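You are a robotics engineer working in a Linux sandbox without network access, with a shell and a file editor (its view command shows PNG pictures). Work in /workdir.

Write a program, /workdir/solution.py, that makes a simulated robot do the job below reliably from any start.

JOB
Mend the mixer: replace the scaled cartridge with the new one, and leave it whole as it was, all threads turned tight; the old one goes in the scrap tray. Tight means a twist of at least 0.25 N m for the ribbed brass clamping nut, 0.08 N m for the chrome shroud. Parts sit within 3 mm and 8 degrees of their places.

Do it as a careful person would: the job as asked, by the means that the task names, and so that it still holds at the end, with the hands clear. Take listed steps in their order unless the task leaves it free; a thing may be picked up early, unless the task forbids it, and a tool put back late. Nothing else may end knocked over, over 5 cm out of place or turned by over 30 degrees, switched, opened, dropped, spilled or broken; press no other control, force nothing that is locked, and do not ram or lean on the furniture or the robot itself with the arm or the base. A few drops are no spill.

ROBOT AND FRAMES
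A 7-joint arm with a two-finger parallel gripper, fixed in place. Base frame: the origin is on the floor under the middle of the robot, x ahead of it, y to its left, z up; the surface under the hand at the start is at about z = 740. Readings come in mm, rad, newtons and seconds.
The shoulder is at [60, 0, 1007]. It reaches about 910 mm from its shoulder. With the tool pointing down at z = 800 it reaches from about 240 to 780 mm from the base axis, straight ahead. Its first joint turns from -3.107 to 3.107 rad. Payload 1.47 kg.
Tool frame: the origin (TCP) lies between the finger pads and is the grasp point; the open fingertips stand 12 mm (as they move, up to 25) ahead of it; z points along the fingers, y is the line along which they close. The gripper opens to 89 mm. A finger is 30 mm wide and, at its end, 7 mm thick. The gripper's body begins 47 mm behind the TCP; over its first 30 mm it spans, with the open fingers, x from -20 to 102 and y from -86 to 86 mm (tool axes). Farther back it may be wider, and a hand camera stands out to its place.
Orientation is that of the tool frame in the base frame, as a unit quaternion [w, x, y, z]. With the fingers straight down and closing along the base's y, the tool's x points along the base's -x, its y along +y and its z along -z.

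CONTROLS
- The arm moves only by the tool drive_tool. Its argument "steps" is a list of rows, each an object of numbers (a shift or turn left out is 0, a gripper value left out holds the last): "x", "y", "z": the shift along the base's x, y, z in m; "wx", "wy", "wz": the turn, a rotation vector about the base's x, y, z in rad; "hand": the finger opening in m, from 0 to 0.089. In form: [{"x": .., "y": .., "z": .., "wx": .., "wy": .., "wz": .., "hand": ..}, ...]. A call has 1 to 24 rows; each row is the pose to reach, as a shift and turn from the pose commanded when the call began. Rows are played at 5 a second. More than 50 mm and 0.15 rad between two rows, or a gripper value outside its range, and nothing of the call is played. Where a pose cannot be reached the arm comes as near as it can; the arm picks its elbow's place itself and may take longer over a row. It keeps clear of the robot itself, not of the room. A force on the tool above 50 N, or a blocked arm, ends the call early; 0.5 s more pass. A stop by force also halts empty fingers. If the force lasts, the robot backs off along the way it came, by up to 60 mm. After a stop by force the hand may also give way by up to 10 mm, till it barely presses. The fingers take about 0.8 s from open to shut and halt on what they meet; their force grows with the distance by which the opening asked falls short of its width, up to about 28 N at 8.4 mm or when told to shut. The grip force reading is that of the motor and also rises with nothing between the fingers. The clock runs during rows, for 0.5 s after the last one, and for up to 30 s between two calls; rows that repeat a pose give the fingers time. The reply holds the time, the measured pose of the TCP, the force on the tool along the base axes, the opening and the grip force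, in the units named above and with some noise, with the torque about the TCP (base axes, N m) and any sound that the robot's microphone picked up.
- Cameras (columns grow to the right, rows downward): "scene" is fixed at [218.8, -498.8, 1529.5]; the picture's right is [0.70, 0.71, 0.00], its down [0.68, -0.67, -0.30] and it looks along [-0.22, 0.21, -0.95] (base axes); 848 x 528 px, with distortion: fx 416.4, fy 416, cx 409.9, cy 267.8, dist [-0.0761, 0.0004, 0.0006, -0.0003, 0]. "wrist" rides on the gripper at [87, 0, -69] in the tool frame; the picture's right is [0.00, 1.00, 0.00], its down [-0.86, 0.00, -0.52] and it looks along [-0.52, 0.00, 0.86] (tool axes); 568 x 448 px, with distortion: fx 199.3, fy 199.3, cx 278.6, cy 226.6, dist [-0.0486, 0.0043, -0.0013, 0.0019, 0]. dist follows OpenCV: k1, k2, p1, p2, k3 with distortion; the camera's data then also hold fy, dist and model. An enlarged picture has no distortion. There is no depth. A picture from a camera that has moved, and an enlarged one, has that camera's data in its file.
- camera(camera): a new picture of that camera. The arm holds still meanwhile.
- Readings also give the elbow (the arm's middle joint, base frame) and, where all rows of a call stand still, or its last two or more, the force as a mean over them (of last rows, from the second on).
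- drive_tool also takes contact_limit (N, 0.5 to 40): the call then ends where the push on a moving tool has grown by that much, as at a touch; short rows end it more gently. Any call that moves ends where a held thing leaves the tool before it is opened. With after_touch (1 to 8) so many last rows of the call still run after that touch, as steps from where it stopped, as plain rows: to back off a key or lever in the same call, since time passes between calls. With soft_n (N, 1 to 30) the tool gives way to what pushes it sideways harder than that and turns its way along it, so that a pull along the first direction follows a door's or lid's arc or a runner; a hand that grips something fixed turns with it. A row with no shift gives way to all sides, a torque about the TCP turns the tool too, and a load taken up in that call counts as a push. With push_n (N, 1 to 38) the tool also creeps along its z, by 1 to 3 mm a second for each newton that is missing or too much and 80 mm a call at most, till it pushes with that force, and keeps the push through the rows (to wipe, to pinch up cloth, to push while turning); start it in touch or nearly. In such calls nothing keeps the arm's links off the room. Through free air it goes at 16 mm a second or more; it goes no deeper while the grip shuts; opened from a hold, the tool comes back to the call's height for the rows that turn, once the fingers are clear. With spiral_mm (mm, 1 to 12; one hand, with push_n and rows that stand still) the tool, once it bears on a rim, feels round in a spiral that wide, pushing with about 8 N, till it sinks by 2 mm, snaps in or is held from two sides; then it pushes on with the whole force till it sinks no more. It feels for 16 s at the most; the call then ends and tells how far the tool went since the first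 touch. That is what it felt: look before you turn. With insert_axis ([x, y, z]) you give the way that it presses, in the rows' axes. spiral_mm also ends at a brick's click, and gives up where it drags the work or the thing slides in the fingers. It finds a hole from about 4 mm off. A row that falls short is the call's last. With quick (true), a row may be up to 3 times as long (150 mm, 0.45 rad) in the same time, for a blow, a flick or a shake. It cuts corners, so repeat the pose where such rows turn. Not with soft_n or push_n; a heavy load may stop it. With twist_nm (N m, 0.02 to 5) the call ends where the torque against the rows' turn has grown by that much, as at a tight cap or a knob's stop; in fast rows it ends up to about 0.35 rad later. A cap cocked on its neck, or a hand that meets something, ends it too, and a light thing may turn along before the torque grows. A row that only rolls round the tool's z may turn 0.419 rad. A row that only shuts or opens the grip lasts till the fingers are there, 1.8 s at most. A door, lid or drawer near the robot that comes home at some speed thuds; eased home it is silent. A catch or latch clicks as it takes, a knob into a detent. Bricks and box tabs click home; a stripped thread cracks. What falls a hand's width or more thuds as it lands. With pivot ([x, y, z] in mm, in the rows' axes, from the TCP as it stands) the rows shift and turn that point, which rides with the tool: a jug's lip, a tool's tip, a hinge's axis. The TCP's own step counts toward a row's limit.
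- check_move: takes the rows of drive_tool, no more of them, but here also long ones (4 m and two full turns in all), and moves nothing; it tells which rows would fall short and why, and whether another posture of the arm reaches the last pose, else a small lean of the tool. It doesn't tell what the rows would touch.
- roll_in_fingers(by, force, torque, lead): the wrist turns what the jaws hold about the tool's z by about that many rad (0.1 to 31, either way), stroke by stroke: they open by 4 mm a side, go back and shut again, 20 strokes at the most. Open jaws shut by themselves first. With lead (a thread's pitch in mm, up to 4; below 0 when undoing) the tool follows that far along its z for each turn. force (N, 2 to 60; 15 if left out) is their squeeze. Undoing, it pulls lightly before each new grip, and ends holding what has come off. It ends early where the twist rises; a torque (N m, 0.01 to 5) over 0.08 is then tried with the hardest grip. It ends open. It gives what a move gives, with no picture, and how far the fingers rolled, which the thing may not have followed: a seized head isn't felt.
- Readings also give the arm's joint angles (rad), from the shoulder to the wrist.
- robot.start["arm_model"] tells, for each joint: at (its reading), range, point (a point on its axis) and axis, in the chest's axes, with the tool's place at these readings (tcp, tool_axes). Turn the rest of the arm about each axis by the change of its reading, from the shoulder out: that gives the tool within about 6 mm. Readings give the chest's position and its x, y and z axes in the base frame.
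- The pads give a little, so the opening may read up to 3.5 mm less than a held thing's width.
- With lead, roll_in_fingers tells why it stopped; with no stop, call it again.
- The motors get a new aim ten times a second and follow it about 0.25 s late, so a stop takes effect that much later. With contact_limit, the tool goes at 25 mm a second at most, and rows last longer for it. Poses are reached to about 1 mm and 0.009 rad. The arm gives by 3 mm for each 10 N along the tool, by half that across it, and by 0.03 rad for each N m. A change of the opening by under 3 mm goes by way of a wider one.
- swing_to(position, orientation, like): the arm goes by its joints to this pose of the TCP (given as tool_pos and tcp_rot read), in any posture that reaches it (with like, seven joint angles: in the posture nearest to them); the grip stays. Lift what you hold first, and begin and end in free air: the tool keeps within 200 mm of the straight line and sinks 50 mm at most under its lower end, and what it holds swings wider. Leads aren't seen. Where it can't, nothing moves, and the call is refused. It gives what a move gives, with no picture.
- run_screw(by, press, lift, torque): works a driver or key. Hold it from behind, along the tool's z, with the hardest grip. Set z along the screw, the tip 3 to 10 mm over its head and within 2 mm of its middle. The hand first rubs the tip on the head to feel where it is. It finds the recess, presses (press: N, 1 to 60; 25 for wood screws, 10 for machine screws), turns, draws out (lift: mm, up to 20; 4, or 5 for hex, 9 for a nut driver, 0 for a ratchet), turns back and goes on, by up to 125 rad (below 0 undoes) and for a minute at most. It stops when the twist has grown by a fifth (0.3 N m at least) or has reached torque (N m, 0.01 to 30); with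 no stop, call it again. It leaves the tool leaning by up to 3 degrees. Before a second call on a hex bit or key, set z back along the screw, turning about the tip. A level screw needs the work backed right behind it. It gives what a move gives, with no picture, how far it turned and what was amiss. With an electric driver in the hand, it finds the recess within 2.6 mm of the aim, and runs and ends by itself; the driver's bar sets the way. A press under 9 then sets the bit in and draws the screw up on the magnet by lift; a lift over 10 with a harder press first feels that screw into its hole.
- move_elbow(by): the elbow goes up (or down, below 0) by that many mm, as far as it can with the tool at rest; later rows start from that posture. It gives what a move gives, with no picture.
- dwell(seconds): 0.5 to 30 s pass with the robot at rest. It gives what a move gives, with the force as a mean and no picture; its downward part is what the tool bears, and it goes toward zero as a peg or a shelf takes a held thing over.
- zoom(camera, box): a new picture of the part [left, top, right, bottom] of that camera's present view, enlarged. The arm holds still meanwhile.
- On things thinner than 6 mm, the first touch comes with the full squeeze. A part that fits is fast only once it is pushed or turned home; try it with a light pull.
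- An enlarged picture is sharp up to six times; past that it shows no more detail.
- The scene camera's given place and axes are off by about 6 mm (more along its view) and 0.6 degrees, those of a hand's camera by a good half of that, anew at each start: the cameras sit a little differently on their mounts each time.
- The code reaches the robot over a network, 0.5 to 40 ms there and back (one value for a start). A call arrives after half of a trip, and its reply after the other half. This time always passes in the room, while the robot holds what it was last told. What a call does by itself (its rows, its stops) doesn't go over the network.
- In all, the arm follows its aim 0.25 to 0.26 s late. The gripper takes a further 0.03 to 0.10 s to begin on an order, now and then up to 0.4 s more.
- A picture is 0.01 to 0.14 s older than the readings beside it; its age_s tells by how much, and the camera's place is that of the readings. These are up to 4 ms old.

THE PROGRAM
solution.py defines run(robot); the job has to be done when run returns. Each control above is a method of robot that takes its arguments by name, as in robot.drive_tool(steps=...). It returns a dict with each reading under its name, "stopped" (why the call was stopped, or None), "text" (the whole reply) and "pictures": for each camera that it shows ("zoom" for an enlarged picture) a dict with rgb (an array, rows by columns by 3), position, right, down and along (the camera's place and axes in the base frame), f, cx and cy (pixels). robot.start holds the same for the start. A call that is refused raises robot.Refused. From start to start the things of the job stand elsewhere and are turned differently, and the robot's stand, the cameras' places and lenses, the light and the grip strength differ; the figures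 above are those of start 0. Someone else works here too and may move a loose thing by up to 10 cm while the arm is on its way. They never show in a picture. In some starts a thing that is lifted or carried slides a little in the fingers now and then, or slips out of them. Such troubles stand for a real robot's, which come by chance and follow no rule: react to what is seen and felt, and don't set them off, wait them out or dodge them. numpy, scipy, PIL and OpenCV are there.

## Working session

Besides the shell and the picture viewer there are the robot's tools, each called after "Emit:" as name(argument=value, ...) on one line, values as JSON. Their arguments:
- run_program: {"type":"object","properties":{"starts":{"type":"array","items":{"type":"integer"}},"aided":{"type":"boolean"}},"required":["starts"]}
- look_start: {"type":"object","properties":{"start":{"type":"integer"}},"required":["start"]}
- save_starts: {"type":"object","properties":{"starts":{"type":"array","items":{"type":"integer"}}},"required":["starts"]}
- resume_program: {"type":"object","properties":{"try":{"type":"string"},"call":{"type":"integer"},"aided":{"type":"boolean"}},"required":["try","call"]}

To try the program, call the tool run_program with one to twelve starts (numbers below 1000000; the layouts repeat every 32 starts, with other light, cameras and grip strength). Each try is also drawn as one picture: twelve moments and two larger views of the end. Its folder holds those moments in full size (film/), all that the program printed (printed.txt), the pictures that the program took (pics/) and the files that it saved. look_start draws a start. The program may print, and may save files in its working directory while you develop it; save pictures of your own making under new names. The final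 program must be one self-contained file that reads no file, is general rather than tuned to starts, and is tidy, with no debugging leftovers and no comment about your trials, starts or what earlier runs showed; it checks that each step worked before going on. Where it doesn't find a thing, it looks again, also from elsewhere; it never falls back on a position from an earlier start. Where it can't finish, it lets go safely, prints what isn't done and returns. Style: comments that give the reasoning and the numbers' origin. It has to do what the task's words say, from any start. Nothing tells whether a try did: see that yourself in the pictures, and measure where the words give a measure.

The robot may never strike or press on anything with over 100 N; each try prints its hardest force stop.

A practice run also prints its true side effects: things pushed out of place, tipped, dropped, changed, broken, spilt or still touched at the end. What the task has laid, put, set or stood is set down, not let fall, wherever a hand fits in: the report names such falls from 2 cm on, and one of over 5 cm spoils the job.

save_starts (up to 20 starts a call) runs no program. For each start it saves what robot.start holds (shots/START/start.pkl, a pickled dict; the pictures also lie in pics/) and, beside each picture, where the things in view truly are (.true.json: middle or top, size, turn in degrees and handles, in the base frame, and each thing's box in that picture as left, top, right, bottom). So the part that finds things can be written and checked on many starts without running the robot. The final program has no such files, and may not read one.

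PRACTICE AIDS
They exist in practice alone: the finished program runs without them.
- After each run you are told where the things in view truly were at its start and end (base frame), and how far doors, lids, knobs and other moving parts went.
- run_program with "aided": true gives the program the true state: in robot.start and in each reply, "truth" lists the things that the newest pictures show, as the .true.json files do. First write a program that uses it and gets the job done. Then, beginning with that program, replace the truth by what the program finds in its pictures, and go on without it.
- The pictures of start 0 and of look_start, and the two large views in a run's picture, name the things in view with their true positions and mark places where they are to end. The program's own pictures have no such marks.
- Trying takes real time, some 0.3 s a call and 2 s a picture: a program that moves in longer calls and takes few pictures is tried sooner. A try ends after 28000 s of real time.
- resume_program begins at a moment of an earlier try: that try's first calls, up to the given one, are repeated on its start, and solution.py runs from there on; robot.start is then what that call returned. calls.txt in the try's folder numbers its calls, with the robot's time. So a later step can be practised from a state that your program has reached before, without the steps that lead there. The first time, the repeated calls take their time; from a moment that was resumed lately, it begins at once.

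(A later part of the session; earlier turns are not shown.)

```bash
cd /workdir; cat src/d_arm.py src/e_parts.py
```

```text
# ---------------------------------------------------------------- the arm

def hand_at(xy, z, heading, pitch=0.0):
    """The tool with its fingers down and its camera side towards `heading`, then tipped
    about the closing line so that the camera side rises by `pitch`."""
    return Pose(at(xy, z), turned(UP * heading) @ np.diag([1.0, -1.0, -1.0]) @ turned([0, pitch, 0]))


def outward(xy):
    return bearing(xy - SHOULDER)


def roll_of(tool):
    """The angle of the last joint, which ends at 3.05 to either side."""
    return wrap(outward(tool.xy) - tool.yaw)


def wrist_of(tool):
    """By the arm's model the wrist lies 247 behind the TCP and 76 off the tool's axis, towards the robot."""
    out, ahead = at(unit(outward(tool.xy)), 0), tool.axes[:, 2]
    aside = out - (out @ ahead) * ahead
    return tool.origin - 247 * ahead - 76 * aside / length(aside)


def posture(tool):
    """The joint angles that reach a pose with the elbow up and the wrist the right way over. By the arm's
    model upper arm and forearm are 298 and 351 long, and stand 0.177 and 0.222 off their joints' axes."""
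    wrist = wrist_of(tool) - at(SHOULDER, 1007)
    far, lean = min(length(wrist), 648), math.atan2(length(wrist[:2]), wrist[2])
    upper = lean - math.acos((298 ** 2 + far ** 2 - 351 ** 2) / (2 * 298 * far)) - 0.177
    fore = lean + math.acos((351 ** 2 + far ** 2 - 298 ** 2) / (2 * 351 * far)) + 0.222
    pitch = math.atan2(tool.axes[:2, 2] @ unit(bearing(wrist)), -tool.axes[2, 2])
    return np.array([bearing(wrist), upper, 0, fore - upper, 0, math.pi - fore - pitch, roll_of(tool)])


def stretch(tool):
    """Above 0 the pose is too far: the straight arm holds the wrist 644 from the shoulder, and 7 are kept in hand."""
    return length(wrist_of(tool) - at(SHOULDER, 1007)) - 637


def reachable(tool):
    """The arm also keeps a low wrist off its own stand, a plate of 300 x 350 about [10, 45]."""
    wrist = wrist_of(tool)
    off_stand = wrist[2] > 890 or length(np.maximum(np.abs(wrist[:2] - [10, 45]) - [150, 175], 0)) > 100
    return off_stand and stretch(tool) <= 0 and length(tool.xy - SHOULDER) > 240 and abs(roll_of(tool)) < 2.85


def within_reach(tool):
    """The pose, drawn in or pushed out as far as the arm needs it."""
    out = at(unit(outward(tool.xy)), 0)
    tool = tool.moved(out * max(0.0, 270 - length(tool.xy - SHOULDER)))
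    while stretch(tool) > 0 and length(tool.xy - SHOULDER) > 300:
        tool = tool.moved(-out * max(stretch(tool), 1.0))
    return tool


def way(start, goal, roll, step=45):
    """Poses a row apart from start to goal, on an arc round the shoulder that keeps away from the robot."""
    radii = length(start.xy - SHOULDER), length(goal.xy - SHOULDER)
    swing = wrap(outward(goal.xy) - outward(start.xy))
    turn = wrap(goal.yaw - start.yaw)
    # The last joint ends short of half a turn to either side: go the long way round if need be.
    if abs(roll + swing - turn) > math.pi and abs(turn) > 0.1:
        turn -= math.copysign(2 * math.pi, turn)
    tip = rotvec_of(turned(-UP * turn) @ goal.axes @ start.axes.T)
    if abs(turn) + length(tip) < 0.005:
        # Any turn lands anew with an error of this size, a mere shift does better.
        turn, tip = 0.0, STILL

    def pose(t):
        xy = SHOULDER + np.interp(t, [0, 1], radii) * unit(outward(start.xy) + t * swing)
        return Pose(at(xy, start.z + t * (goal.z - start.z)), turned(UP * turn * t) @ turned(tip * t) @ start.axes)

    distance = math.hypot(radii[1] - radii[0], swing * max(radii), goal.z - start.z)
    # Eased at both ends, the middle rows are a quarter longer than the mean; a row may turn 0.15.
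    count = max(1, math.ceil(1.25 * max(distance / step, (abs(turn) + length(tip)) / 0.14)))
    times = np.arange(count + 1) / count
    return [pose(t) for t in times - np.sin(2 * math.pi * times) / (8 * math.pi)]


class Arm:
    """The robot's calls in mm and poses, with the newest readings."""

    # The arm creeps on after a move; after two more rows its readings and pictures agree.
    LINGER = 2

    def __init__(self, robot):
        self.robot = robot
        self.mount = np.zeros(6)
        self.read(robot.start)
        self.lens = robot.start["pictures"]["wrist"]
        self.eye = self.tool.inverse() @ camera_frame(self.lens)

    def read(self, reply):
        w, x, y, z = reply["tcp_rot"]
        self.tool = Pose(reply["tool_pos"], Rotation.from_quat([x, y, z, w]).as_matrix())
        self.force = np.array(reply.get("mean force", reply["ft_force"]), float)
        self.twist = reply["ft_torque"][2]
        self.opening = reply["opening"]
        self.joints = np.array(reply["joint angles"])
        self.roll = self.joints[6]
        self.stopped = reply["stopped"] or ""

    def call(self, control, **arguments):
        try:
            return getattr(self.robot, control)(**arguments)
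        except self.robot.Refused as refusal:
            raise Refusal(f"{control} was refused: {refusal}")

    def act(self, control, **arguments):
        self.read(self.call(control, **arguments))
        if "held thing" in self.stopped:
            raise Trouble("the part slipped out of the fingers")

    def play(self, rows, opening=None, **options):
        """Rows of (shift, turn), both counted from where the call begins."""
        steps = [dict(zip(("x", "y", "z", "wx", "wy", "wz"), map(float, (*(shift / 1000), *turn))))
                 for shift, turn in rows]
        if opening is not None:
            for step in steps:
                step["hand"] = float(np.clip(opening, 0, 89)) / 1000
        self.act("drive_tool", steps=steps, **options)

    def swing(self, goal, like):
        """By the joints. It only sets the posture right, so the job goes on where it cannot be done."""
        x, y, z, w = Rotation.from_matrix(goal.axes).as_quat().tolist()
        with contextlib.suppress(Refusal):
            self.act("swing_to", position=goal.origin.tolist(), orientation=[w, x, y, z], like=like.tolist())

    def raise_elbow(self, within=0.45):
        """Each move swivels the elbow a little to one side, till the reach and the last joint's angle
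        differ from the model's. Swung back by 0.35 at a time, the tool strays by 5 mm at most.
        False where that does not help, for the shoulder or the wrist has turned over."""
        tool, swivel = self.tool, math.pi / 2
        while within < abs(self.joints[2]) < swivel - 0.05 and abs(self.joints[4]) < math.pi / 2:
            swivel = abs(self.joints[2])
            change = (posture(tool) - self.joints) * [1, 1, 1, 1, 1, 1, 0]
            self.swing(tool, self.joints + change * min(1.0, 0.35 / np.abs(change).max()))
        return abs(self.joints[2]) < 0.8 and abs(self.joints[4]) < math.pi / 2

    def rest(self, rows=2, opening=None, **options):
        """Rows that stand still: they give the fingers time and the force as a mean."""
        self.play([(STILL, STILL)] * rows, opening, **options)

    def shift(self, by, step=40, **options):
        count = max(1, math.ceil(length(by) / step))
        self.play([(by * min(k / count, 1), STILL) for k in range(1, count + 1 + self.LINGER)], **options)

    def feel(self, by, newtons, step=5):
        """Goes at 25 mm/s or less; true if it touched something on the way."""
        calls = math.ceil(length(by) / (22 * step))
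        for _ in range(calls):
            self.shift(by / calls, step, contact_limit=newtons)
            if self.stopped:
                return True
        return False

    def move(self, goal, opening=None, step=45):
        path = way(self.tool, goal, self.roll, step)
        path += path[-1:] * self.LINGER
        for k in range(0, len(path) - 1, 24):
            base = path[k]
            self.play([(p.origin - base.origin, rotvec_of(p.axes @ base.axes.T)) for p in path[k + 1:k + 25]], opening)
            if self.stopped:
                raise Trouble(f"the arm was stopped: {self.stopped}")
        # A row that falls short ends a call without a stop.
        if length(goal.origin - self.tool.origin) > 20:
            raise Trouble("the arm fell short")

    def settle(self, goal, within=0.8):
        """To a near pose. A move lands within about 0.7 mm and 0.009 rad; a few corrections halve that."""
        for _ in range(2):
            if length(rotvec_of(goal.axes @ self.tool.axes.T)) > 0.02 * within:
                self.move(goal)
        for _ in range(3):
            if length(goal.origin - self.tool.origin) > within:
                self.shift(goal.origin - self.tool.origin)
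        if length(goal.origin - self.tool.origin) > 3:
            raise Trouble("the arm does not reach the place")

    def view(self, picture):
        # The frame given with a picture has an error that does not turn with the hand; the tool's has none.
        return View(picture, self.tool @ self.eye, self.mount, self.tool, self.opening)

    def look(self):
        return self.view(self.call("camera", camera="wrist")["pictures"]["wrist"])

    def zoom(self, points):
        """An enlarged picture that holds the points; six times is the most that is sharp."""
        camera = Camera(self.lens, self.tool @ self.eye, self.mount)
        size = np.array([camera.width, camera.height])
        pixels = camera.project(points)
        pixels = np.clip(pixels[pixels[:, 0] > -1e3], 0, size)
        if not len(pixels):
            return self.look()
        half = size / 2 * np.clip(np.max(np.ptp(pixels, axis=0) / size), 1 / 6, 0.99)
        middle = np.clip((pixels.min(0) + pixels.max(0)) / 2, half, size - half)
        box = [int(v) for v in (*(middle - half), *(middle + half))]
        return self.view(self.call("zoom", camera="wrist", box=box)["pictures"]["zoom"])


# ---------------------------------------------------------------- the things on the table

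def mirrored(half):
    return half + [(x, -y, z) for x, y, z in half[::-1]]


# The shapes are measured from enlarged pictures of the parts. The mixer's frame has its origin on
# the table under the axis and x along the spout; lever and cartridge have x along handle and lug.
BODY = Shape([(0, 0), (27, 0), (27, 80), (0, 80)], boxes=[[(26, -15.5, 61), (138.5, 15.5, 70.3)]],
             chains=[mirrored([(-75, 0.1, 5), (-75, 45, 5), (75, 45, 5)])])
NECK = Shape([(18.3, 0), (19.75, 0), (19.75, 21.2), (18.3, 21.2)],
             chains=[[(19.2, y, 11), (19.2, y, 21.2), (17.7, y, 21.2), (17.7, y, 11)] for y in (-4.2, 4.2)])
CARTRIDGE = Shape([(0, 0), (17.4, 0), (17.4, 33.6), (11.8, 33.6), (11.8, 53.6), (0, 54)],
                  boxes=[[(-4.6, -4.6, 54), (4.6, 4.6, 70.8)], [(17, -4, 10.4), (20.4, 4, 21.5)]])
WASHER = Shape([(12.65, 0.3), (17, 0), (17.25, 5.4), (12.55, 5)])
NUT = Shape([(21, 0), (23.9, 0), (23.2, 32.9), (12.65, 32.9), (12.65, 29.8), (21, 29)])
RING = Shape([(12.6, 0.3), (17, 0), (16.95, 7), (12.7, 6.8)])
SHROUD = Shape([(24.8, 0), (27, 0), (25.5, 51), (21, 54.7), (13, 54.7), (13, 52.3), (21.3, 52.3), (23.5, 42.5)])
LEVER = Shape([(0, 0), (21.8, 0), (20.4, 24.9), (0, 25)],
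              chains=[mirrored([(18, 12.2, 24.7), (72.8, 9, 28.6), (77, 7.2, 29.1), (78.8, 3, 29.3)])])

STEM_TOP = 891.0
TRAY = np.array([65.0, 50.0])
TRAY_FLOOR, TRAY_RIM = 744.0, 775.0
TRAY_WALL = np.array([p + UP * 25 for p in grid([*TRAY, 10], 5) if np.any(np.abs(p[:2]) == TRAY)])
# The leaflet's stand covers 420 x 193 and rises to 265 at 60 degrees from its front edge, at -y.
BOARD = np.array([210.0, 96.5])
WEDGE = np.array([(x, y, z) for x in (-210, 210) for y, z in ((-96.5, 0), (96.5, 0), (56.5, 265))])


class Part:
    """A loose part. Its foot is at `seat` when it is in place and at `entry` just above its first
    close fit. Standing, it is held `width` wide with the fingertips `bite` above its foot; lying,
    with the fingers' middle at `waist`. `key` is the direction of its x axis from the spout's,
    where that matters, and `twist` what its thread is to be tightened to."""

    def __init__(self, name, shape, seat, entry, width, bite, waist=None, key=None, twist=0.0, colour=None):
        self.name, self.shape, self.seat, self.entry = name, shape, seat, entry
        self.width, self.bite, self.waist = width, bite, waist
        self.key, self.twist, self.colour = key, twist, colour
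        self.pose = None
        self.tightened = False

    @property
    def middle(self):
        return self.pose.place(self.shape.middle)

    @property
    def upright(self):
        return self.pose.axes[2, 2] > 0.7

    @property
    def lying(self):
        return abs(self.pose.axes[2, 2]) <= 0.7

    def askew(self, pose):
        """The pose tipped about the part's middle, by 14 and 29 degrees to eight sides."""
        middle = Pose(pose.place(self.shape.middle))
        return [Pose(middle.origin, turned(at(angle * unit(k * math.pi / 4), 0))) @ middle.inverse() @ pose
                for angle in (0.25, 0.5) for k in range(8)]

    def grounded(self, pose):
        return pose.lifted(TABLE - pose.place(self.shape.cloud)[:, 2].min())

    def rests(self, xy):
        """For each way it can come to rest on the table with its middle over xy, poses all round."""
        # (attitude, number of directions to try)
        ways = [(STILL, 1 if self.key is None else 60)]
        if self.shape is LEVER:
            # On its edge, the lever rolls by 9 degrees till the handle's tip lies on the table.
            on_edge = [rotvec_of(turned([0, 0.16, 0]) @ turned([side * math.pi / 2, 0, 0])) for side in (1, -1)]
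            ways += [(attitude, 60) for attitude in ([math.pi, 0, 0], *on_edge)]
        elif self.waist is not None:
            ways.append(([0, -math.pi / 2, 0], 36))
            if self.shape is not CARTRIDGE:
                ways.append(([math.pi, 0, 0], 1))
        yaw = self.pose.yaw if self.pose else 0.0
        for attitude, count in ways:
            tipped = self.grounded(Pose(STILL, turned(attitude)) @ Pose(-self.shape.middle))
            yield [Pose.upright(xy, 0, yaw + 2 * math.pi * k / count) @ tipped for k in range(count)]


def hand_boxes(opening):
    """(low corner, high corner) in the tool frame: the fingers' tips and roots, the body, the arm behind it."""
    tip, inner = tips_ahead(opening), opening / 2
    boxes = [[(-20, -86, -77), (102, 86, -47)], [(-50, -60, -250), (102, 60, -77)]]
    for front, thick in ((tip, 9), (tip - 15, 16), (tip - 32, 40)):
        boxes += [[(-15, inner, -47), (15, inner + thick, front)], [(-15, -inner - thick, -47), (15, -inner, front)]]
    return np.array(boxes, float)


class Bench:
    """What is known of the things on the table, and of the one in the hand."""

    def __init__(self):
        self.lever = Part("lever", LEVER, 875, 895, 43.4, 2, waist=2, key=0.0)
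        # The job asks for 0.08 and 0.25 N m. The shroud meets a hard stop at 0.16, so 0.2 means
        # that it is home; the nut gains 0.035 a degree, and the pads slip on it from about 0.5.
        self.shroud = Part("shroud", SHROUD, 820, 866, 53.5, 18, waist=31, twist=0.2)
        self.nut = Part("clamping nut", NUT, 830, 848, 46.8, 8, waist=21, twist=0.36, colour="brass")
        self.ring = Part("stop ring", RING, 863, 877, 33.2, 0.7, colour="red")
        self.washer = Part("slip washer", WASHER, 854, 877, 33.6, 0.7, colour="white")
        self.old = Part("scaled cartridge", CARTRIDGE, 820, 845, 24, 35.5, waist=40, key=math.pi / 2)
        self.new = Part("new cartridge", CARTRIDGE, 820, 845, 24, 35.5, waist=40, key=math.pi / 2, colour="blue")
        self.cover = [self.lever, self.shroud, self.ring, self.nut, self.washer]
        self.parts = self.cover + [self.old, self.new]
        self.mixer = self.tray = self.board = None
        # The part in the hand, its pose in the tool frame, and the opening that holds it.
        self.held, self.grip, self.held_width = None, None, 0.0

    def seat(self, part):
        return Pose.upright(self.mixer.xy, part.seat, self.mixer.yaw + (part.key or 0.0))

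    @property
    def table(self):
        """The mixer's frame, or that turned by half, so that y points away from the robot.
        In it the table reaches about 700 to either side, and from 340 to 380 to the front."""
        return self.mixer @ Pose.upright([0, 0], 0, math.pi * (self.mixer.local(at(SHOULDER, 0))[1] > 0))

    def on_table(self, xy):
        x, y, _ = self.table.local(at(xy, 0))
        return abs(x) < 660 and y > -340

    def on_mixer(self, part):
        return part.pose is not None and length(part.middle[:2] - self.mixer.xy) < 25 and part.middle[2] > 815

    def in_tray(self, part):
        return bool(np.all(np.abs(self.tray.local(part.middle)[:2]) < TRAY - 12)) and part.middle[2] < TRAY_RIM + 15

    def things(self, but=None, near=None):
        """(shape, pose) of the mixer and of the parts that are neither `but` nor in the hand."""
        if self.mixer is None:
            return []
        parts = [p for p in self.parts if p.pose is not None and p is not but and p is not self.held]
        things = [(BODY, self.mixer), (NECK, self.seat(self.new))] + [(p.shape, p.pose) for p in parts]
        return [thing for thing in things if near is None or length(thing[1].xy - near) < 130]

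    def has_room(self, part, pose):
        """False where the part would have the mixer or the tray's wall right inside it."""
        walls = [self.mixer.place(BODY.cloud)] + ([self.tray.place(TRAY_WALL)] if self.tray else [])
        points, shape = pose.local(np.vstack(walls)), part.shape
        return np.sum((np.hypot(points[:, 0], points[:, 1]) < shape.radius - 7)
                      & (points[:, 2] > 3) & (points[:, 2] < shape.height - 3)) < 3

    def obstacles(self, but=None):
        """Points all over the things on the table."""
        clouds = [np.zeros((1, 3))] + [pose.place(shape.cloud) for shape, pose in self.things(but)]
        if self.tray is not None:
            clouds.append(self.tray.place(TRAY_WALL))
        if self.board is not None:
            # It is found to about 10 mm, so it is taken 15 larger all round.
            block = grid([*(BOARD + 15), 135], 15) + UP * 135
            slope = (block[:, 1] + BOARD[1] + 15) * math.tan(math.pi / 3) - block[:, 2]
            shell = (slope >= 0) & ((slope < 30) | (np.abs(block[:, 0]) > BOARD[0]))
            clouds.append(self.board.place(block[shell]))
        return np.vstack(clouds)

    def lowest(self, tool, opening):
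        """The height of the lowest corner of the fingers or of what they hold."""
        tips = grid([1, 1, 0], 1) * [15, opening / 2 + 7, 0] + UP * tips_ahead(opening)
        points = tips if self.held is None else np.vstack([tips, self.grip.place(self.held.shape.cloud)])
        return tool.place(points)[:, 2].min()


def hand_gap(tool, opening, obstacles):
    """The least distance from hand and wrist to the obstacles; 100 stands for any more than that."""
    near = tool.local(obstacles[np.linalg.norm(obstacles - tool.origin, axis=1) < 420])
    boxes = hand_boxes(opening)
    outside = np.maximum(np.maximum(boxes[:, 0] - near[:, None], near[:, None] - boxes[:, 1]), 0)
    wrist = np.linalg.norm(near - tool.local(wrist_of(tool)), axis=1) - 60
    return min(np.linalg.norm(outside, axis=-1).min(initial=100), wrist.min(initial=100))
```

```bash
cd /workdir; cat src/f_find.py
```

```text
# ---------------------------------------------------------------- getting about and finding things

# No loose thing stands taller than the cartridge, 812, so above this height only known ones are in the way.
FREE = 828.0
# The foot of a part on its way onto or off the mixer waits this high, clear of the stem.
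HOVER = STEM_TOP + 20
# A part that is there has 0.6 of its edges confirmed or more, other things up to 0.47.
SURE = 0.56


def ball(middle, radius):
    return middle + radius * np.vstack([np.eye(3), -np.eye(3), grid([1, 1, 1], 1) / math.sqrt(3)])


class Pilot:
    """Takes the hand through free air."""

    def __init__(self, arm, bench):
        self.arm, self.bench = arm, bench

    def gaps(self, tools, opening):
        """The room that the hand, with what it holds, has at each pose."""
        bench = self.bench
        obstacles = bench.obstacles()
        gaps = np.array([hand_gap(tool, opening, obstacles) for tool in tools])
        if bench.held:
            points = np.array([(tool @ bench.grip).place(bench.held.shape.cloud) for tool in tools])
            gaps = np.minimum(gaps, cKDTree(obstacles).query(points, distance_upper_bound=100)[0].min(1))
        return gaps

    def raised(self, tool, level, opening):
        """The pose, lifted so far that nothing of the hand or its load is lower than `level`."""
        return tool.lifted(max(0.0, level - self.bench.lowest(tool, opening)))

    def go(self, goal, opening=None):
        """A hand that tips outward takes the wrist through its straight position. Unless that is done in
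        the arm's own plane, the wrist turns over, and the arm reaches less far."""
        arm = self.arm
        wide = max(arm.opening, opening or 0)

        def righted(tool):
            return within_reach(self.raised(hand_at(tool.xy, tool.z, tool.yaw), FREE, wide))

        if posture(arm.tool)[5] < 0.4:
            self.travel(righted(arm.tool), opening)
        if not arm.raise_elbow():
            self.unwind(outward(arm.tool.xy))
        if posture(goal)[5] < 0.4:
            self.travel(righted(goal), opening)
            arm.raise_elbow(0.12)
        self.travel(goal, opening)

    def unwind(self, out):
        """Brings the arm into its plain posture, facing `out`. That may swing
        the tool 200 wide and 50 down, so it is done high up and near the robot."""
        aloft = hand_at(SHOULDER + 350 * unit(out), 1100, out)
        with contextlib.suppress(Trouble):
            self.travel(hand_at(aloft.xy, aloft.z, out - roll_of(self.arm.tool)), None)
        self.arm.swing(aloft, posture(aloft))

    def travel(self, goal, opening):
        """Straight to the goal if that way is clear, else over the stem (892), the lever (909) or the leaflet (1005)."""
        start = self.arm.tool
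        wide = max(self.arm.opening, opening or 0)
        enough = min(16, *(self.gaps([start, goal], wide) - 1))
        routes = []
        for level in (0, HOVER, 930, 1030):
            corners = [within_reach(self.raised(end, level, wide)) for end in (start, goal)
                       if self.bench.lowest(end, wide) < level - 3] + [goal]
            tools = [tool for a, b in zip([start] + corners, corners) for tool in way(a, b, roll_of(a), step=25)]
            routes.append((min(self.gaps(tools, wide).min(), enough), corners))
            if routes[-1][0] >= enough:
                break
        for corner in max(routes, key=lambda route: route[0])[1]:
            self.arm.raise_elbow()
            # A load is carried at little over half speed.
            self.arm.move(corner, opening, step=28 if self.bench.held else 45)

    def lookout(self, xy, z, heading):
        """A pose for the camera, as near to the one wished for as reach and room allow."""
        opening = self.arm.opening if self.bench.held else 89
        tools = [within_reach(hand_at(xy, height, heading)) for height in np.arange(z, 1070, 30)]
        return tools[int(np.argmax(np.minimum(self.gaps(tools, opening), 18)))]

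    def round_about(self, xy, z, turns):
        """Stops over a place with the camera turned so far from outward, in the order of least turning."""
        for turn in sorted(turns, reverse=bool(self.arm.roll < 0)):
            self.go(self.lookout(xy, z, outward(xy) + turn), None if self.bench.held else 89)
            yield


class Finder:
    """Finds the things in the hand camera's pictures and notes them on the bench."""

    def __init__(self, pilot):
        self.pilot, self.arm, self.bench = pilot, pilot.arm, pilot.bench
        # The table's colour in the hand camera, which all other colours are measured against.
        self.grey = None

    def survey(self):
        """Finds the mixer, the leaflet, the tray and the new cartridge before anything is touched."""
        arm, bench = self.arm, self.bench
        for guess in self.plate_guesses():
            views = self.measure_mixer(guess)
            if views:
                break
        else:
            raise Trouble("the mixer was not found")
        for part in bench.cover + [bench.old]:
            part.pose = bench.seat(part)
        self.grey = Map(views[0], bench.mixer.xy, 250, 6, TABLE).grey
        self.note_board(views)
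        if not self.note_tray(views, bench.mixer.xy, 450):
            self.find_tray()
        places = self.candidates(bench.new, views, bench.mixer.xy)
        if places:
            bench.new.pose = Pose.upright(places[0], TABLE)
        else:
            self.find(bench.new)

    def plate_guesses(self):
        """Places where the plate seems to be: in the first pictures, then in new ones from all round."""
        def guesses(view):
            under = view.frame.origin[:2] + 150 * view.frame.axes[:2, 2]
            grey = Map(view, under, 220, 6, TABLE).grey
            return plates(Map(view, SHOULDER, 850, 5, RIVET_Z, grey))[:2]

        arm, pictures = self.arm, self.arm.robot.start["pictures"]
        yield from guesses(arm.view(pictures["wrist"]))
        yield from guesses(View(pictures["scene"], camera_frame(pictures["scene"])))
        for angle in (0, 0.7, 1.4, -0.7, -1.4, -2.1, 2.1):
            arm.move(hand_at(SHOULDER + 520 * unit(angle), 1060, angle))
            yield from guesses(arm.look())

    def measure_mixer(self, guess):
        """Measures the mixer's pose and the camera's mount from the rivets, seen from five sides.
        Gives the wide pictures taken on the way, or nothing if there is no mixer at the guess."""
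        arm = self.arm
        out = outward(guess.xy)
        self.pilot.unwind(out)
        # The fingertips pass over the leaflet; the camera stands over the mixer and sees all four rivets.
        arm.move(within_reach(hand_at(guess.xy - 70 * unit(out), 1040, out)), 89)
        wide = [arm.look()]
        found = plates(Map(wide[0], guess.xy, 200, 2.5, RIVET_Z))
        if not found:
            return None
        plate = np.array([*found[0].xy, found[0].yaw])
        area = found[0].place(grid([1, 1, 0], 1) * [*(PLATE + 15), 0])
        close = [arm.zoom(area)]

        def sightings(within):
            return [(view, k, pixel) for view in close for k, rivet in enumerate(rivet_places(plate))
                    if (pixel := find_rivet(view, rivet, within)) is not None]

        if len(first := sightings(14)) < 2:
            return None
        plate = fit_plate(first, [], plate)[0]
        # The hand also shifts between the views, or a turn of the mount would pass for a turn of the mixer.
        for turn, aside, z in ((-3, -0.8, 965), (-1, 0.8, 935), (1, -0.8, 935), (3, 0.8, 965)):
            arm.move(hand_at(plate[:2] - 55 * unit(out + aside), z, out + turn * math.pi / 4))
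            wide.append(arm.look())
            close.append(arm.zoom(area))
        for within, reach in ((12, 0), (3, 3), (2, 1.2)):
            seen = sightings(within)
            if len(seen) < 6:
                return None
            plate, mount, off = fit_plate(seen, [sight_fingertips(view, reach) for view in wide if reach], plate)
            for view in wide + close:
                view.remount(mount)
        if np.median(off) > 0.7:
            return None
        arm.mount = mount
        # The plate looks the same from both ends; the spout and the lever's handle do not.
        self.bench.mixer = max((Pose.upright(plate[:2], TABLE, plate[2] + turn) for turn in (0, math.pi)),
                               key=lambda pose: support(BODY, wide, pose, reach=1)
                               + support(LEVER, wide, pose.lifted(self.bench.lever.seat - TABLE), reach=1))
        return wide

    def note_board(self, views):
        """The leaflet's stand is a white wedge behind the mixer, about parallel to the plate. It stands
        where, cast onto the table from each viewpoint, it covers most white and least bare table."""
        back = self.bench.table
        maps = [Map(view, back.xy, 450, 6, TABLE, Map(view, back.xy, 200, 6, TABLE).grey) for view in views]
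        # Beyond the table's edges floor and wall are light too. The stand's shaded inside is barely so.
        cells = maps[0].xy - back.xy
        near = (np.linalg.norm(cells, axis=-1) < 450) & (cells @ back.axes[:2, 1] > -120)
        votes = [near * (1.0 * (flat.light > 0.2) - (flat.bare & (flat.light < 0.1))) for flat in maps]

        def misfit(p):
            corners = (back @ Pose.upright(p[:2], 0, p[2])).place(WEDGE)
            return -sum(np.mean(vote * flat.behind(corners)) for flat, vote in zip(maps, votes))

        fit = optimize.differential_evolution(misfit, [(-600, 600), (60, 500), (-0.45, 0.45)],
                                              popsize=25, maxiter=40, seed=0, polish=False)
        self.bench.board = back @ Pose.upright(fit.x[:2], 0, fit.x[2]) if fit.fun < -0.005 else None

    def note_tray(self, views, middle, half):
        maps = [Map(view, middle, half, 3, TRAY_RIM - 5, self.grey) for view in views]
        red = agreed(maps, [flat.red for flat in maps])
        found = rectangles(maps[0], red, red, TRAY)
        if found and found[0][0] > 0.55:
            self.bench.tray = found[0][1]
            return True
        return False

    def stations(self):
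        """Places from which all of the table within reach is seen."""
        table = self.bench.table
        x = table.local(at(SHOULDER, 0))[0]
        places = [(x, -150), (0, 0), (max(x - 400, -550), -150), (min(x + 400, 550), -150), (x, 100)]
        return [table.place(at(xy, 0))[:2] for xy in places]

    def find_tray(self):
        """Looks for the tray where it was, with the camera right over it, and then all round."""
        last = [] if self.bench.tray is None else [self.bench.tray.xy]
        for xy in last + self.stations():
            for turns in ([0], [-1.8, 1.8]):
                stops = self.pilot.round_about(xy - 70 * unit(outward(xy)), 960, turns)
                if self.note_tray([self.arm.look() for _ in stops], xy, 350):
                    return
        raise Trouble("the scrap tray was not found")

    def explained(self, flat, part):
        """The cells of a map that are taken up by known things other than the part."""
        bench, body = self.bench, BODY.cloud
        # Column, spout and plate; a colour shows well enough against the plate.
        pieces = [np.hypot(body[:, 0], body[:, 1]) < 28, body[:, 2] > 60] + ([] if part.colour else [body[:, 2] < 10])
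        clouds = [bench.mixer.place(body[piece]) for piece in pieces]
        clouds += [pose.place(shape.cloud) for shape, pose in bench.things(but=part)[1:]]
        clouds += [bench.board.place(WEDGE)] if bench.board else []
        taken = np.any([flat.behind(cloud) for cloud in clouds], axis=0)
        if bench.tray and part.colour in (None, "red"):
            taken |= flat.red & flat.behind(bench.tray.place(grid([1, 1, 1], 1) * [*(TRAY + 8), 18] + UP * 18))
        return flat.grown(taken, 9)

    def candidates(self, part, views, middle):
        """Places, likeliest first, where wide views agree on something new of the part's colour, or of any."""
        maps = [Map(view, middle, 450, 3, TABLE + 12, self.grey) for view in views]
        for flat in maps:
            flat.seen &= ~self.explained(flat, part)
        # Seen from different sides, the top of a thing falls on different cells.
        masks = [flat.grown(getattr(flat, part.colour or "uneven") & flat.seen, 10) for flat in maps]
        places = [blob.mean(0) for blob in maps[0].blobs(agreed(maps, masks) > 0.7, 400) if np.ptp(blob, axis=0).max() < 200]
        places = [xy for xy in places if 240 < length(xy - SHOULDER) < 880 and self.bench.on_table(xy)]
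        fits = []
        for xy in sorted(places, key=lambda xy: length(xy - middle))[:6]:
            others = self.bench.things(but=part, near=xy)
            poses = [search(part.shape, views, poses[::2], grid([30, 30, 0], 3), 3, others) for poses in part.rests(xy)]
            fits.append(max(((support(part.shape, views, pose, others=others)[0], pose) for pose in poses
                             if self.bench.has_room(part, pose)), key=lambda fit: fit[0], default=(0, None)))
        return [pose.place(part.shape.middle)[:2] for score, pose in sorted(fits, key=lambda fit: -fit[0]) if score > 0.4]

    def close_views(self, part, middle, radius):
        """Enlarged pictures from above. Two sides do for a round part; the cartridge's lug
        may hide from them, and the lever has too few sharp edges."""
        turns = (-0.9, 0.9) if part.key is None else (-2.0, 0.0, 2.0)
        top = max(middle[2] + part.shape.height / 2, STEM_TOP if middle[2] > 815 else 0)
        return [self.arm.zoom(ball(middle, radius))
                for _ in self.pilot.round_about(middle[:2], max(top + 38, 860), turns)]

    def look_on_table(self, part, xy):
        """(support, pose) from a close look for the part, in any attitude, within 24 mm of a place."""
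        shape = part.shape
        views = self.close_views(part, at(xy, TABLE + min(shape.middle[2], 25)), shape.size + 22)
        others = self.bench.things(but=part, near=xy)
        fits = []
        for poses in part.rests(xy):
            turn = 0.1 * (len(poses) > 1)
            fit = best_fit(shape, views, poses, [24, 24, 0], [3, 3, 0, 0, 0, turn], others=others)
            # It may also rest on the plate or in the tray, 5 mm higher, or on their edge.
            fits.append(plainer(fit, best_fit(shape, views, [fit[1].lifted(3)], [4, 4, 3],
                                              [3, 3, 3, 0.1, 0.1, turn], others=others)))
        fits.sort(key=lambda fit: -fit[0] * self.bench.has_room(part, fit[1]))
        if 0.2 < fits[0][0] < SURE:
            # It may lean on something.
            poses = [part.grounded(pose) for _, rest in fits[:2] for pose in part.askew(rest)]
            fits[0] = plainer(fits[0], best_fit(shape, views, poses, [12, 12, 0], [3, 3, 3, 0.1, 0.1, 0.1], others=others))
        score, pose = fits[0]
        if shape is CARTRIDGE:
            # The square stem fits at each quarter turn, the lug only at one.
            count = 4 if pose.axes[2, 2] > 0.7 else 12
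            poses = [pose @ Pose.upright([0, 0], 0, 2 * math.pi * k / count) for k in range(count)]
            pose = max(poses, key=lambda pose: support(shape, views, pose, reach=0.5, others=others, most=2000))
            score, pose = best_fit(shape, views, [pose], [0, 0, 0], [1, 1, 0, 0, 0, 0.1], pose.axes, others)
        # This also catches a part that was moved between the pictures.
        score = min(score, least_support(shape, views, pose, others) + 0.12)
        # Only their colour tells ring from washer, and the new cartridge from the old.
        flat = Map(views[-1], xy, 80, 1, TABLE, self.grey)
        inside = flat.behind(pose.place(shape.cloud)) & flat.seen
        coloured = np.sum(getattr(flat, part.colour or "blue") & inside) > 0.15 * np.sum(inside)
        return score * (coloured == bool(part.colour) and self.bench.has_room(part, pose)), pose

    def look_on_mixer(self, part):
        """(support, pose) from a close look for the part in its place, or caught anywhere above it."""
        shape, seat = part.shape, self.bench.seat(part)
        rise = (part.entry - part.seat) / 2 + 2
        views = self.close_views(part, seat.place(shape.middle) + UP * 8, shape.size + 14)
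        others = self.bench.things(but=part, near=seat.xy)
        turn = 0.1 * (part.key is not None)
        # The lever sags by 3 degrees on its stem.
        tilt = 0.05 * (shape is LEVER)
        seats = [seat.moved(STILL, UP * k * turn / 3) for k in (range(-6, 7) if turn else [0])]
        fit = best_fit(shape, views, seats, [1, 1, 3], [1, 1, 2, 0, tilt, turn], seat.axes, others)
        free = [3, 3, 3, 0.1, 0.1, turn]
        fit = plainer(fit, best_fit(shape, views, [pose.lifted(rise) for pose in seats], [6, 6, rise], free, others=others))
        if fit[0] < SURE:
            # It may hang askew on the cartridge's neck or stem.
            rise = (STEM_TOP - part.seat) / 2
            fit = plainer(fit, best_fit(shape, views, part.askew(seat.lifted(rise)), [12, 12, rise], free, others=others))
        return fit

    def looks(self, part):
        """Close looks for the part: where it was last, then round that place, then all over the table."""
        bench = self.bench
        last = part.middle if part.pose else at(bench.mixer.xy, TABLE)
        if bench.on_mixer(part) and part.pose.z < STEM_TOP:
            yield self.look_on_mixer(part)
        if part.pose and last[2] < 815:
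            yield self.look_on_table(part, last[:2])
        tried = []
        for count, station in enumerate([last[:2]] + self.stations()):
            views = [self.arm.look() for _ in self.pilot.round_about(station, 980, (-2.0, 0.0, 2.0))]
            for xy in self.candidates(part, views, station)[:2]:
                # It may still have been rolling at the first look, so a place gets two.
                if sum(length(xy - other) < 20 for other in tried) < 2:
                    tried.append(xy)
                    yield self.look_on_table(part, xy)
            if count == 0 and last[2] > 815 and length(last[:2] - bench.mixer.xy) < 60:
                yield self.look_on_mixer(part)
            if count == 0 and length(last[:2] - bench.tray.xy) < 120:
                yield self.look_on_table(part, bench.tray.xy)

    def find(self, part):
        """A doubtful sighting counts where the part was expected, or when no look finds better."""
        best = 0.0, None
        for score, pose in self.looks(part):
            if part.pose and length(pose.origin - part.pose.origin) < 4:
                score += 0.1
            best = max(best, (score, pose), key=lambda fit: fit[0])
            if score > SURE:
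                break
        part.pose = best[1] if best[0] > 0.48 else None
        if part.pose is None:
            raise Lost(f"the {part.name} was not found")

    def look_in_hand(self):
        """Measures how the part lies in the fingers now, for it may have slid."""
        bench, tool = self.bench, self.arm.tool
        if abs(self.arm.opening - bench.held_width) > 2.5:
            raise Trouble(f"the fingers do not hold the {bench.held.name}")
        shape, pose = bench.held.shape, tool @ bench.grip
        views = [self.arm.zoom(ball(pose.place(shape.middle), min(shape.size, 40) + 8))]
        turn = 0.1 * (bench.held.key is not None and bench.grip.tilt < 0.7)
        # The pads centre it between them and its weight draws it along them; all else is rare.
        plain = best_fit(shape, views, [pose], [0, 1, 8], [0, 1, 3, 0, 0, turn], tool.axes)
        pads = tool @ Pose(UP * 15)
        swung = [pads @ Pose(STILL, turned([0, pitch, 0])) @ pads.inverse() @ pose for pitch in np.arange(-4, 5) * 0.12]
        score, pose = plainer(plain, best_fit(shape, views, swung, [6, 0, 8], [3, 1, 3, 0.02, 0.1, turn], tool.axes))
        if score < 0.3:
            raise Trouble(f"the {bench.held.name} is not seen in the fingers")
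        bench.grip = tool.inverse() @ pose
```

```bash
cd /workdir; cat src/g_job.py
```

```text
# ---------------------------------------------------------------- the job

PITCH = 1.5
# A stroke rolls the last joint from -STROKE to STROKE or back, short of its ends at 3.05.
STROKE = 2.6
# A part that is caught on an edge stays 10 mm short of its place or more, one on top of its thread 5 at most.
CAUGHT = 7.5
# Tipped any farther, the wrist would come within 30 mm of the table.
STEEPEST = math.radians(63)
# The finger's half width: a tipped finger reaches lower by its corner.
FINGER = 15.0


class Mender:
    def __init__(self, robot):
        self.arm, self.bench = Arm(robot), Bench()
        self.pilot = Pilot(self.arm, self.bench)
        self.finder = Finder(self.pilot)
        # Tool poses that could not be reached, for something unseen was in the way.
        self.blocked = []

    # -------- taking and setting down

    def grips(self, part):
        """(cost, tool pose, width) for each way to take the part as it rests. One that does not
        stand is taken with the camera side low, so that tipping the hand turns it by a quarter."""
        pose, shape = part.pose, part.shape
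        axis = pose.axes[:, 2]
        headings = outward(pose.xy) + np.arange(-11, 12) * math.pi / 12
        width = part.width
        if part.lying:
            headings = bearing(axis) + np.array([0, math.pi])
            width = 35 if shape is CARTRIDGE else width
        elif shape is LEVER:
            # Standing, it is held across the handle; turned over, along it, which lets it tip onto its edge.
            headings = pose.yaw + np.array([0, math.pi]) + (0 if part.upright else math.pi / 2)
        for heading in headings:
            for pitch in np.radians(np.arange(0 if part.upright else -25, 41, 5)):
                ahead = hand_at(pose.xy, 0, heading, pitch).axes[:, 2]
                corner = FINGER * abs(math.sin(pitch))
                if part.upright:
                    tips = pose.place(UP * (part.bite + corner))
                    cost = pitch
                elif part.lying:
                    tips = pose.place(UP * part.waist) + 7 * ahead
                    cost = pitch + (0 if axis[:2] @ unit(heading) > 0 else 3)
                else:
                    tips = pose.place(UP * (shape.height - 8 - corner))
                    cost = pitch
                tool = hand_at(tips[:2], tips[2], heading, pitch).moved(-tips_ahead(width) * ahead)
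                if reachable(tool):
                    yield cost, tool, width

    def pick(self, part, for_seat=False):
        """Takes the part, in a way that leaves the hand room and, if so wished, lets it go on to its seat."""
        arm, bench = self.arm, self.bench
        on_mixer = bench.on_mixer(part)
        obstacles = bench.obstacles(but=part)
        if on_mixer:
            obstacles = obstacles[np.linalg.norm(obstacles[:, :2] - bench.mixer.xy, axis=1) > 45]
        choices = []
        for cost, tool, width in self.grips(part):
            spread = min(width + 16, 89)
            cost += max(0, 12 - hand_gap(tool, spread, obstacles)) + 0.02 * abs(roll_of(tool) - arm.roll)
            # Where the fingers have met something before, they had better close along another line.
            cost += sum(2 * (tool.axes[:, 1] @ other.axes[:, 1]) ** 2
                        for other in self.blocked if length(tool.origin - other.origin) < 15)
            if for_seat:
                cost += 0 if reachable(bench.seat(part) @ part.pose.inverse() @ tool) else 1
            choices.append((cost, tool, width, spread))
        if not choices:
            raise Lost(f"the {part.name} is out of reach")
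        _, tool, width, spread = min(choices, key=lambda choice: choice[0])
        top = max(part.pose.place(part.shape.cloud)[:, 2].max(), STEM_TOP if on_mixer else 0)
        above = self.backed_off(tool, max(top + 8, FREE), spread)
        self.pilot.go(above, spread)
        arm.settle(above, 2)
        if arm.feel(tool.origin - arm.tool.origin, 5):
            self.blocked.append(tool)
            raise Trouble(f"the fingers met something on their way to the {part.name}")
        arm.settle(tool)
        self.close(width, part)
        bench.held, bench.grip, bench.held_width = part, arm.tool.inverse() @ part.pose, width

    def backed_off(self, tool, level, opening):
        """The pose above `tool` at which hand and load are at `level`; a far one is drawn in along the fingers."""
        above = self.pilot.raised(tool, level, opening)
        if stretch(above) > 0:
            above = tool.moved(tool.axes[:, 2] * (above.z - tool.z) / tool.axes[2, 2])
        return within_reach(above)

    def close(self, width, part):
        self.arm.rest(2, 0)
        self.check_width(width, part)

    def check_width(self, width, part):
        """Pads and ribs make the reading differ by about 1 mm; anything else in the fingers differs more."""
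        if abs(self.arm.opening - width) > 2.5:
            raise Trouble(f"the fingers do not hold the {part.name}")

    def rise(self, level):
        """Straight up till hand and load are at `level`, without tearing at anything."""
        above = self.backed_off(self.arm.tool, level, self.arm.opening)
        if self.arm.feel(above.origin - self.arm.tool.origin, 15):
            raise Trouble("something holds the hand down")

    def lift(self):
        bench = self.bench
        bench.held.pose = self.arm.tool @ bench.grip
        self.rise(HOVER if bench.on_mixer(bench.held) else FREE)
        self.check_width(bench.held_width, bench.held)

    def release(self):
        """Opens, notes where the part was left, and takes the hand up and away from it."""
        arm, bench = self.arm, self.bench
        part = bench.held
        part.pose, bench.held = arm.tool @ bench.grip, None
        arm.rest(2, min(arm.opening + 14, 89))
        if arm.tool.tilt > 0.8:
            arm.shift(-35 * arm.tool.axes[:, 2], step=8)
        top = part.pose.place(part.shape.cloud)[:, 2].max()
        arm.move(self.backed_off(arm.tool, max(top + 10, HOVER if bench.on_mixer(part) else FREE), arm.opening), step=25)

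    def landing(self, xy, floor, heading, pitch):
        """The tool pose that has the held part's middle over xy and brings it, or a finger, down on `floor`."""
        bench = self.bench
        tool = hand_at(xy, 0, heading, pitch)
        middle = (tool @ bench.grip).place(bench.held.shape.middle)
        return tool.moved(at(xy - middle[:2], floor - bench.lowest(tool, self.arm.opening)))

    def set_down(self, tool):
        """Lowers the held part till it is felt to stand, and lets go."""
        arm = self.arm
        self.pilot.go(self.backed_off(tool, FREE, arm.opening))
        self.check_width(self.bench.held_width, self.bench.held)
        # A part that has slid in the fingers touches up to 12 mm early; anything higher is an obstacle.
        if arm.feel(tool.lifted(12).origin - arm.tool.origin, 4) or not arm.feel(-22 * UP, 2.5, step=2):
            # The jolt of a part that slips out may feel like a touch.
            self.check_width(self.bench.held_width, self.bench.held)
            self.blocked.append(tool)
            raise Trouble(f"the {self.bench.held.name} did not touch down where it should")
        self.release()

    def lean_of_load(self):
        """By how much the hand must tip to have the held part stand upright."""
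        axis = self.bench.grip.axes[:, 2]
        return wrap(math.atan2(axis[0], -axis[2]) - 2) + 2

    def park(self):
        """Sets the held part down on free table near the mixer, as nearly upright as the hand can tip.
        What lacks up to 20 degrees falls into place; one that is upside down gets there in two goes."""
        bench = self.bench
        pitch, stands = self.lean_of_load(), True
        while pitch > STEEPEST + 0.35:
            pitch, stands = pitch - math.pi / 2, False
        pitch = min(pitch, STEEPEST)
        obstacles = bench.obstacles()
        tree = cKDTree(obstacles[obstacles[:, 2] < FREE, :2])
        # Parts stay 70 clear of the table's front edge.
        spots = bench.table.place(grid([480, 160, 0], 20) - [0, 110, 0])[:, :2]
        choices = []
        for xy in spots:
            # Up to 590 the hand can come back to the part, even tipped back for another go.
            if not 350 < length(xy - SHOULDER) < 590:
                continue
            if tree.query(xy)[0] < 45 or any(length(xy - other.xy) < 80 for other in self.blocked):
                continue
            for turn in ([0] if abs(pitch) > 0.2 else [-math.pi / 2, math.pi / 2]):
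                tool = self.landing(xy, TABLE, outward(xy) + turn, pitch)
                # 55 round it lets the fingers back in from any side; for another go the hand's body needs room too.
                gap = tree.query((tool @ bench.grip).place(bench.held.shape.cloud)[:, :2])[0].min()
                lack = max(0, (55 if stands else 130) - gap)
                lack += 2 * max(0, 20 - hand_gap(tool, self.arm.opening + 14, obstacles))
                cost = 20 * lack + abs(length(xy - bench.mixer.xy) - 150) + 5 * abs(roll_of(tool) - self.arm.roll)
                if reachable(tool):
                    choices.append((cost, tool))
        if not choices:
            raise Trouble("there is no free place on the table")
        self.set_down(min(choices, key=lambda choice: choice[0])[1])

    # -------- threads

    def turn(self, angle, step=0.4, rise=0.0, **options):
        """Rolls about the mixer's axis, above 0 undoing, and follows the thread's pitch."""
        count = math.ceil(abs(angle) / step)
        angles = [angle * min(k / count, 1) for k in range(1, count + 1 + Arm.LINGER)]
        self.arm.play([(UP * (rise + PITCH * a / (2 * math.pi)), UP * a) for a in angles], **options)

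    def regrip(self, part, roll):
        """Opens, rolls the last joint to `roll` and grips again, square on the axis."""
        arm, bench = self.arm, self.bench
        bench.held, part.pose = None, bench.seat(part)
        place = part.pose.place(UP * (part.bite + tips_ahead(part.width)))
        # A row may roll by 0.419 if it shifts by no more than 2 mm.
        count = math.ceil(max(abs(arm.roll - roll) / 0.4, length(place - arm.tool.origin) / 2)) + 1
        shares = np.minimum(np.arange(count + 1 + Arm.LINGER) / count, 1)
        arm.play([(t * (place - arm.tool.origin), t * UP * (arm.roll - roll)) for t in shares], part.width + 12)
        arm.settle(hand_at(place, place[2], arm.tool.yaw))
        self.close(part.width, part)
        bench.held, bench.grip = part, arm.tool.inverse() @ part.pose

    def unscrew(self, part):
        """The shroud has 1.5 turns of thread and the nut 3, and a stroke makes 0.8."""
        arm = self.arm
        part.tightened = False
        for _ in range(8):
            # 1.2 mm of stretch is a pull of 3 N, which lifts the part off the end of its thread.
            self.turn(max(arm.roll + STROKE, 0.1), rise=1.2)
            if not arm.feel(8 * UP, 4, step=1):
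                return
            self.regrip(part, STROKE)
        raise Trouble(f"the {part.name} does not come off its thread")

    def screw_down(self, part):
        for _ in range(9):
            self.regrip(part, -STROKE)
            # It is pressed on by 1 mm, 3 N. In rows of 0.15 the turn ends 10 degrees after
            # the twist has risen, which both threads bear.
            for press in (1.0, 0.0):
                self.turn(0.1 - STROKE, step=0.15, rise=-press, twist_nm=0.5 * part.twist)
                if self.arm.stopped:
                    if self.tighten(part):
                        return
                    break
        raise Trouble(f"the {part.name} does not get tight")

    def tighten(self, part):
        """Turns on by 2 degrees at a time till the thread has borne the twist in two readings, or half as much
        again in one: they rise and fall as the pads slip over the ribs. For a weak grip 0.85 of the aim will do,
        which is still over what the job asks."""
        twists = [0.0]
        for count in range(18):
            self.turn(-0.035)
            twists = sorted(twists + [self.arm.twist])
            if max(twists[-2], twists[-1] / 1.5) > part.twist * (1 if count < 12 else 0.85):
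                part.tightened = True
                break
        return part.tightened

    # -------- onto and off the mixer

    def on_thread(self, part):
        return part.twist > 0 and self.bench.on_mixer(part) and part.pose.z < part.seat + CAUGHT

    def draw_off(self, part):
        self.pick(part)
        if self.on_thread(part):
            self.unscrew(part)
        self.lift()

    def insert(self):
        """Lowers the held part into its place, or onto the top of its thread."""
        arm, bench = self.arm, self.bench
        part = bench.held
        seat = bench.seat(part)
        if part.key is None:
            # A round part keeps the turn it had, unless the last joint cannot give it.
            seat = seat if reachable(seat @ bench.grip.inverse()) else seat @ Pose.upright([0, 0], 0, math.pi)

        def holding(z, shift=STILL, turn=0.0):
            return Pose.upright(seat.xy + shift[:2], z, seat.yaw + turn) @ bench.grip.inverse()

        def short():
            return (arm.tool @ bench.grip).z - part.seat

        # The fits have under 1 mm of play. The spiral's 8 N would tip a thin ring
        # in the fingers, so that is tried a little to each side instead.
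        thin = part.waist is None
        for attempt, turn in enumerate((0.0, 0.05, -0.05, 0.0, 0.1, -0.1)):
            shift = at(unit(2.4 * attempt), 0) * 0.8 * (thin and attempt > 0)
            turn *= part.key is not None
            self.pilot.go(holding(HOVER))
            self.finder.look_in_hand()
            arm.settle(holding(HOVER, shift, turn), 0.5)
            touched = arm.feel(holding(part.entry, shift, turn).origin - arm.tool.origin, 3)
            arm.settle(holding(part.seat + short() + 2 * touched, shift, turn), 0.35)
            if not arm.feel(-8 * UP, 3, step=1):
                arm.feel(-(short() + 4) * UP, 3, step=2.5)
            if short() > CAUGHT and not thin:
                arm.rest(3, push_n=10, spiral_mm=3)
            if short() < CAUGHT:
                break
            self.lift()
        else:
            raise Trouble(f"the {part.name} does not go on")
        if part.key is not None:
            # Cartridge and lever are a push fit.
            arm.rest(3, push_n=15)
        part.pose = arm.tool @ bench.grip

    def in_place(self, part):
        """Within 2.5 mm and 7 degrees, where the job allows 3 and 8; and tight if it has a thread."""
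        off = self.bench.seat(part).inverse() @ part.pose
        turn = 0.0 if part.key is None else abs(off.yaw)
        return length(off.origin) < 2.5 and max(off.tilt, turn) < 0.122 and (part.tightened or not part.twist)

    # -------- the steps; each call does what is due as things stand, and tells whether the step is done

    def take_off(self, part, fresh):
        if not fresh:
            self.finder.find(part)
        if self.bench.on_mixer(part):
            self.draw_off(part)
            self.finder.look_in_hand()
            self.park()
        return True

    def scrap(self, part, fresh):
        bench = self.bench
        if not (fresh and bench.on_mixer(part)):
            self.finder.find(part)
            self.finder.find_tray()
            if bench.in_tray(part):
                return True
        self.draw_off(part)
        self.finder.find_tray()
        self.finder.look_in_hand()
        obstacles = bench.obstacles()
        level = wrap(self.lean_of_load(), math.pi / 2)
        # It need not stand, so the hand may tip as far as a distant tray needs it.
        tools = [(pitch, self.landing(bench.tray.xy, TRAY_FLOOR, outward(bench.tray.xy) + turn, level + pitch))
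                 for turn in np.arange(-5, 6) * math.pi / 6 for pitch in np.radians(np.arange(0, 46, 5))]
        choices = [(pitch + max(0, 12 - hand_gap(tool, self.arm.opening + 14, obstacles))
                    + 0.02 * abs(roll_of(tool) - self.arm.roll), tool) for pitch, tool in tools if reachable(tool)]
        if not choices:
            raise Lost("the scrap tray is out of reach")
        self.set_down(min(choices, key=lambda choice: choice[0])[1])
        return False

    def put_on(self, part, fresh):
        bench = self.bench
        self.finder.find(part)
        if self.in_place(part):
            return True
        if not bench.on_mixer(part):
            self.pick(part, for_seat=True)
            self.lift()
        elif self.on_thread(part) and not part.tightened:
            self.pick(part)
            self.screw_down(part)
            self.release()
            return False
        else:
            self.draw_off(part)
        at_seat = bench.seat(part) @ bench.grip.inverse()
        if not bench.grip.tilt < 0.15 or bench.grip.axes[2, 2] > 0 or not (part.key is None or reachable(at_seat)):
            self.finder.look_in_hand()
            self.park()
            return False
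        self.insert()
        if part.twist:
            self.screw_down(part)
        self.release()
        return False

    def still_holds(self):
        """Whether there is still something in the fingers; notes where the part is, or was last."""
        arm, bench = self.arm, self.bench
        if bench.held:
            bench.held.pose = arm.tool @ bench.grip
            # What has fallen needs a moment to come to rest, and the fingers to shut on nothing.
            with contextlib.suppress(Trouble):
                arm.rest(8, 0)
            bench.held, bench.held_width = bench.held if arm.opening > 3 else None, arm.opening
        return bench.held is not None

    def free_hand(self):
        """After a trouble: sets down what is still held, at worst right below, and takes the hand up."""
        arm, bench = self.arm, self.bench
        with contextlib.suppress(Trouble):
            if self.still_holds():
                self.lift()
                self.park()
        with contextlib.suppress(Trouble):
            if self.still_holds():
                arm.feel(UP * (TABLE - 5 - bench.lowest(arm.tool, arm.opening)), 3)
                bench.held.pose = arm.tool @ bench.grip
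        bench.held = None
        with contextlib.suppress(Trouble):
            arm.rest(2, min(arm.opening + 14, 89))
            self.rise(HOVER if bench.mixer and length(arm.tool.xy - bench.mixer.xy) < 60 else FREE)

    def see_through(self, step, part):
        """Standing a fallen part up takes up to three goes, so fourteen leave room for several troubles."""
        for attempt in range(14):
            try:
                if step(part, attempt == 0):
                    return
            except Lost:
                raise
            except Trouble as trouble:
                print(f"{part.name}: {trouble}")
                self.free_hand()
        raise Trouble("it did not work in fourteen goes")

    def mend(self):
        bench = self.bench
        steps = [(f"take off the {part.name}", self.take_off, part) for part in bench.cover]
        steps.append((f"put the {bench.old.name} in the scrap tray", self.scrap, bench.old))
        steps += [(f"fit the {part.name}", self.put_on, part) for part in [bench.new] + bench.cover[::-1]]
        steps.append((f"check that the {bench.old.name} is in the tray", self.scrap, bench.old))
        try:
            self.finder.survey()
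            while steps:
                self.see_through(*steps[0][1:])
                steps.pop(0)
            self.pilot.go(self.pilot.lookout(bench.mixer.xy - 150 * unit(outward(bench.mixer.xy)), 1000, self.arm.tool.yaw), 89)
            print("The mixer is mended.")
        except Trouble as trouble:
            self.free_hand()
            print(f"Stopped: {trouble}. Not done: {'; '.join(step[0] for step in steps)}.")


def run(robot):
    Mender(robot).mend()
```

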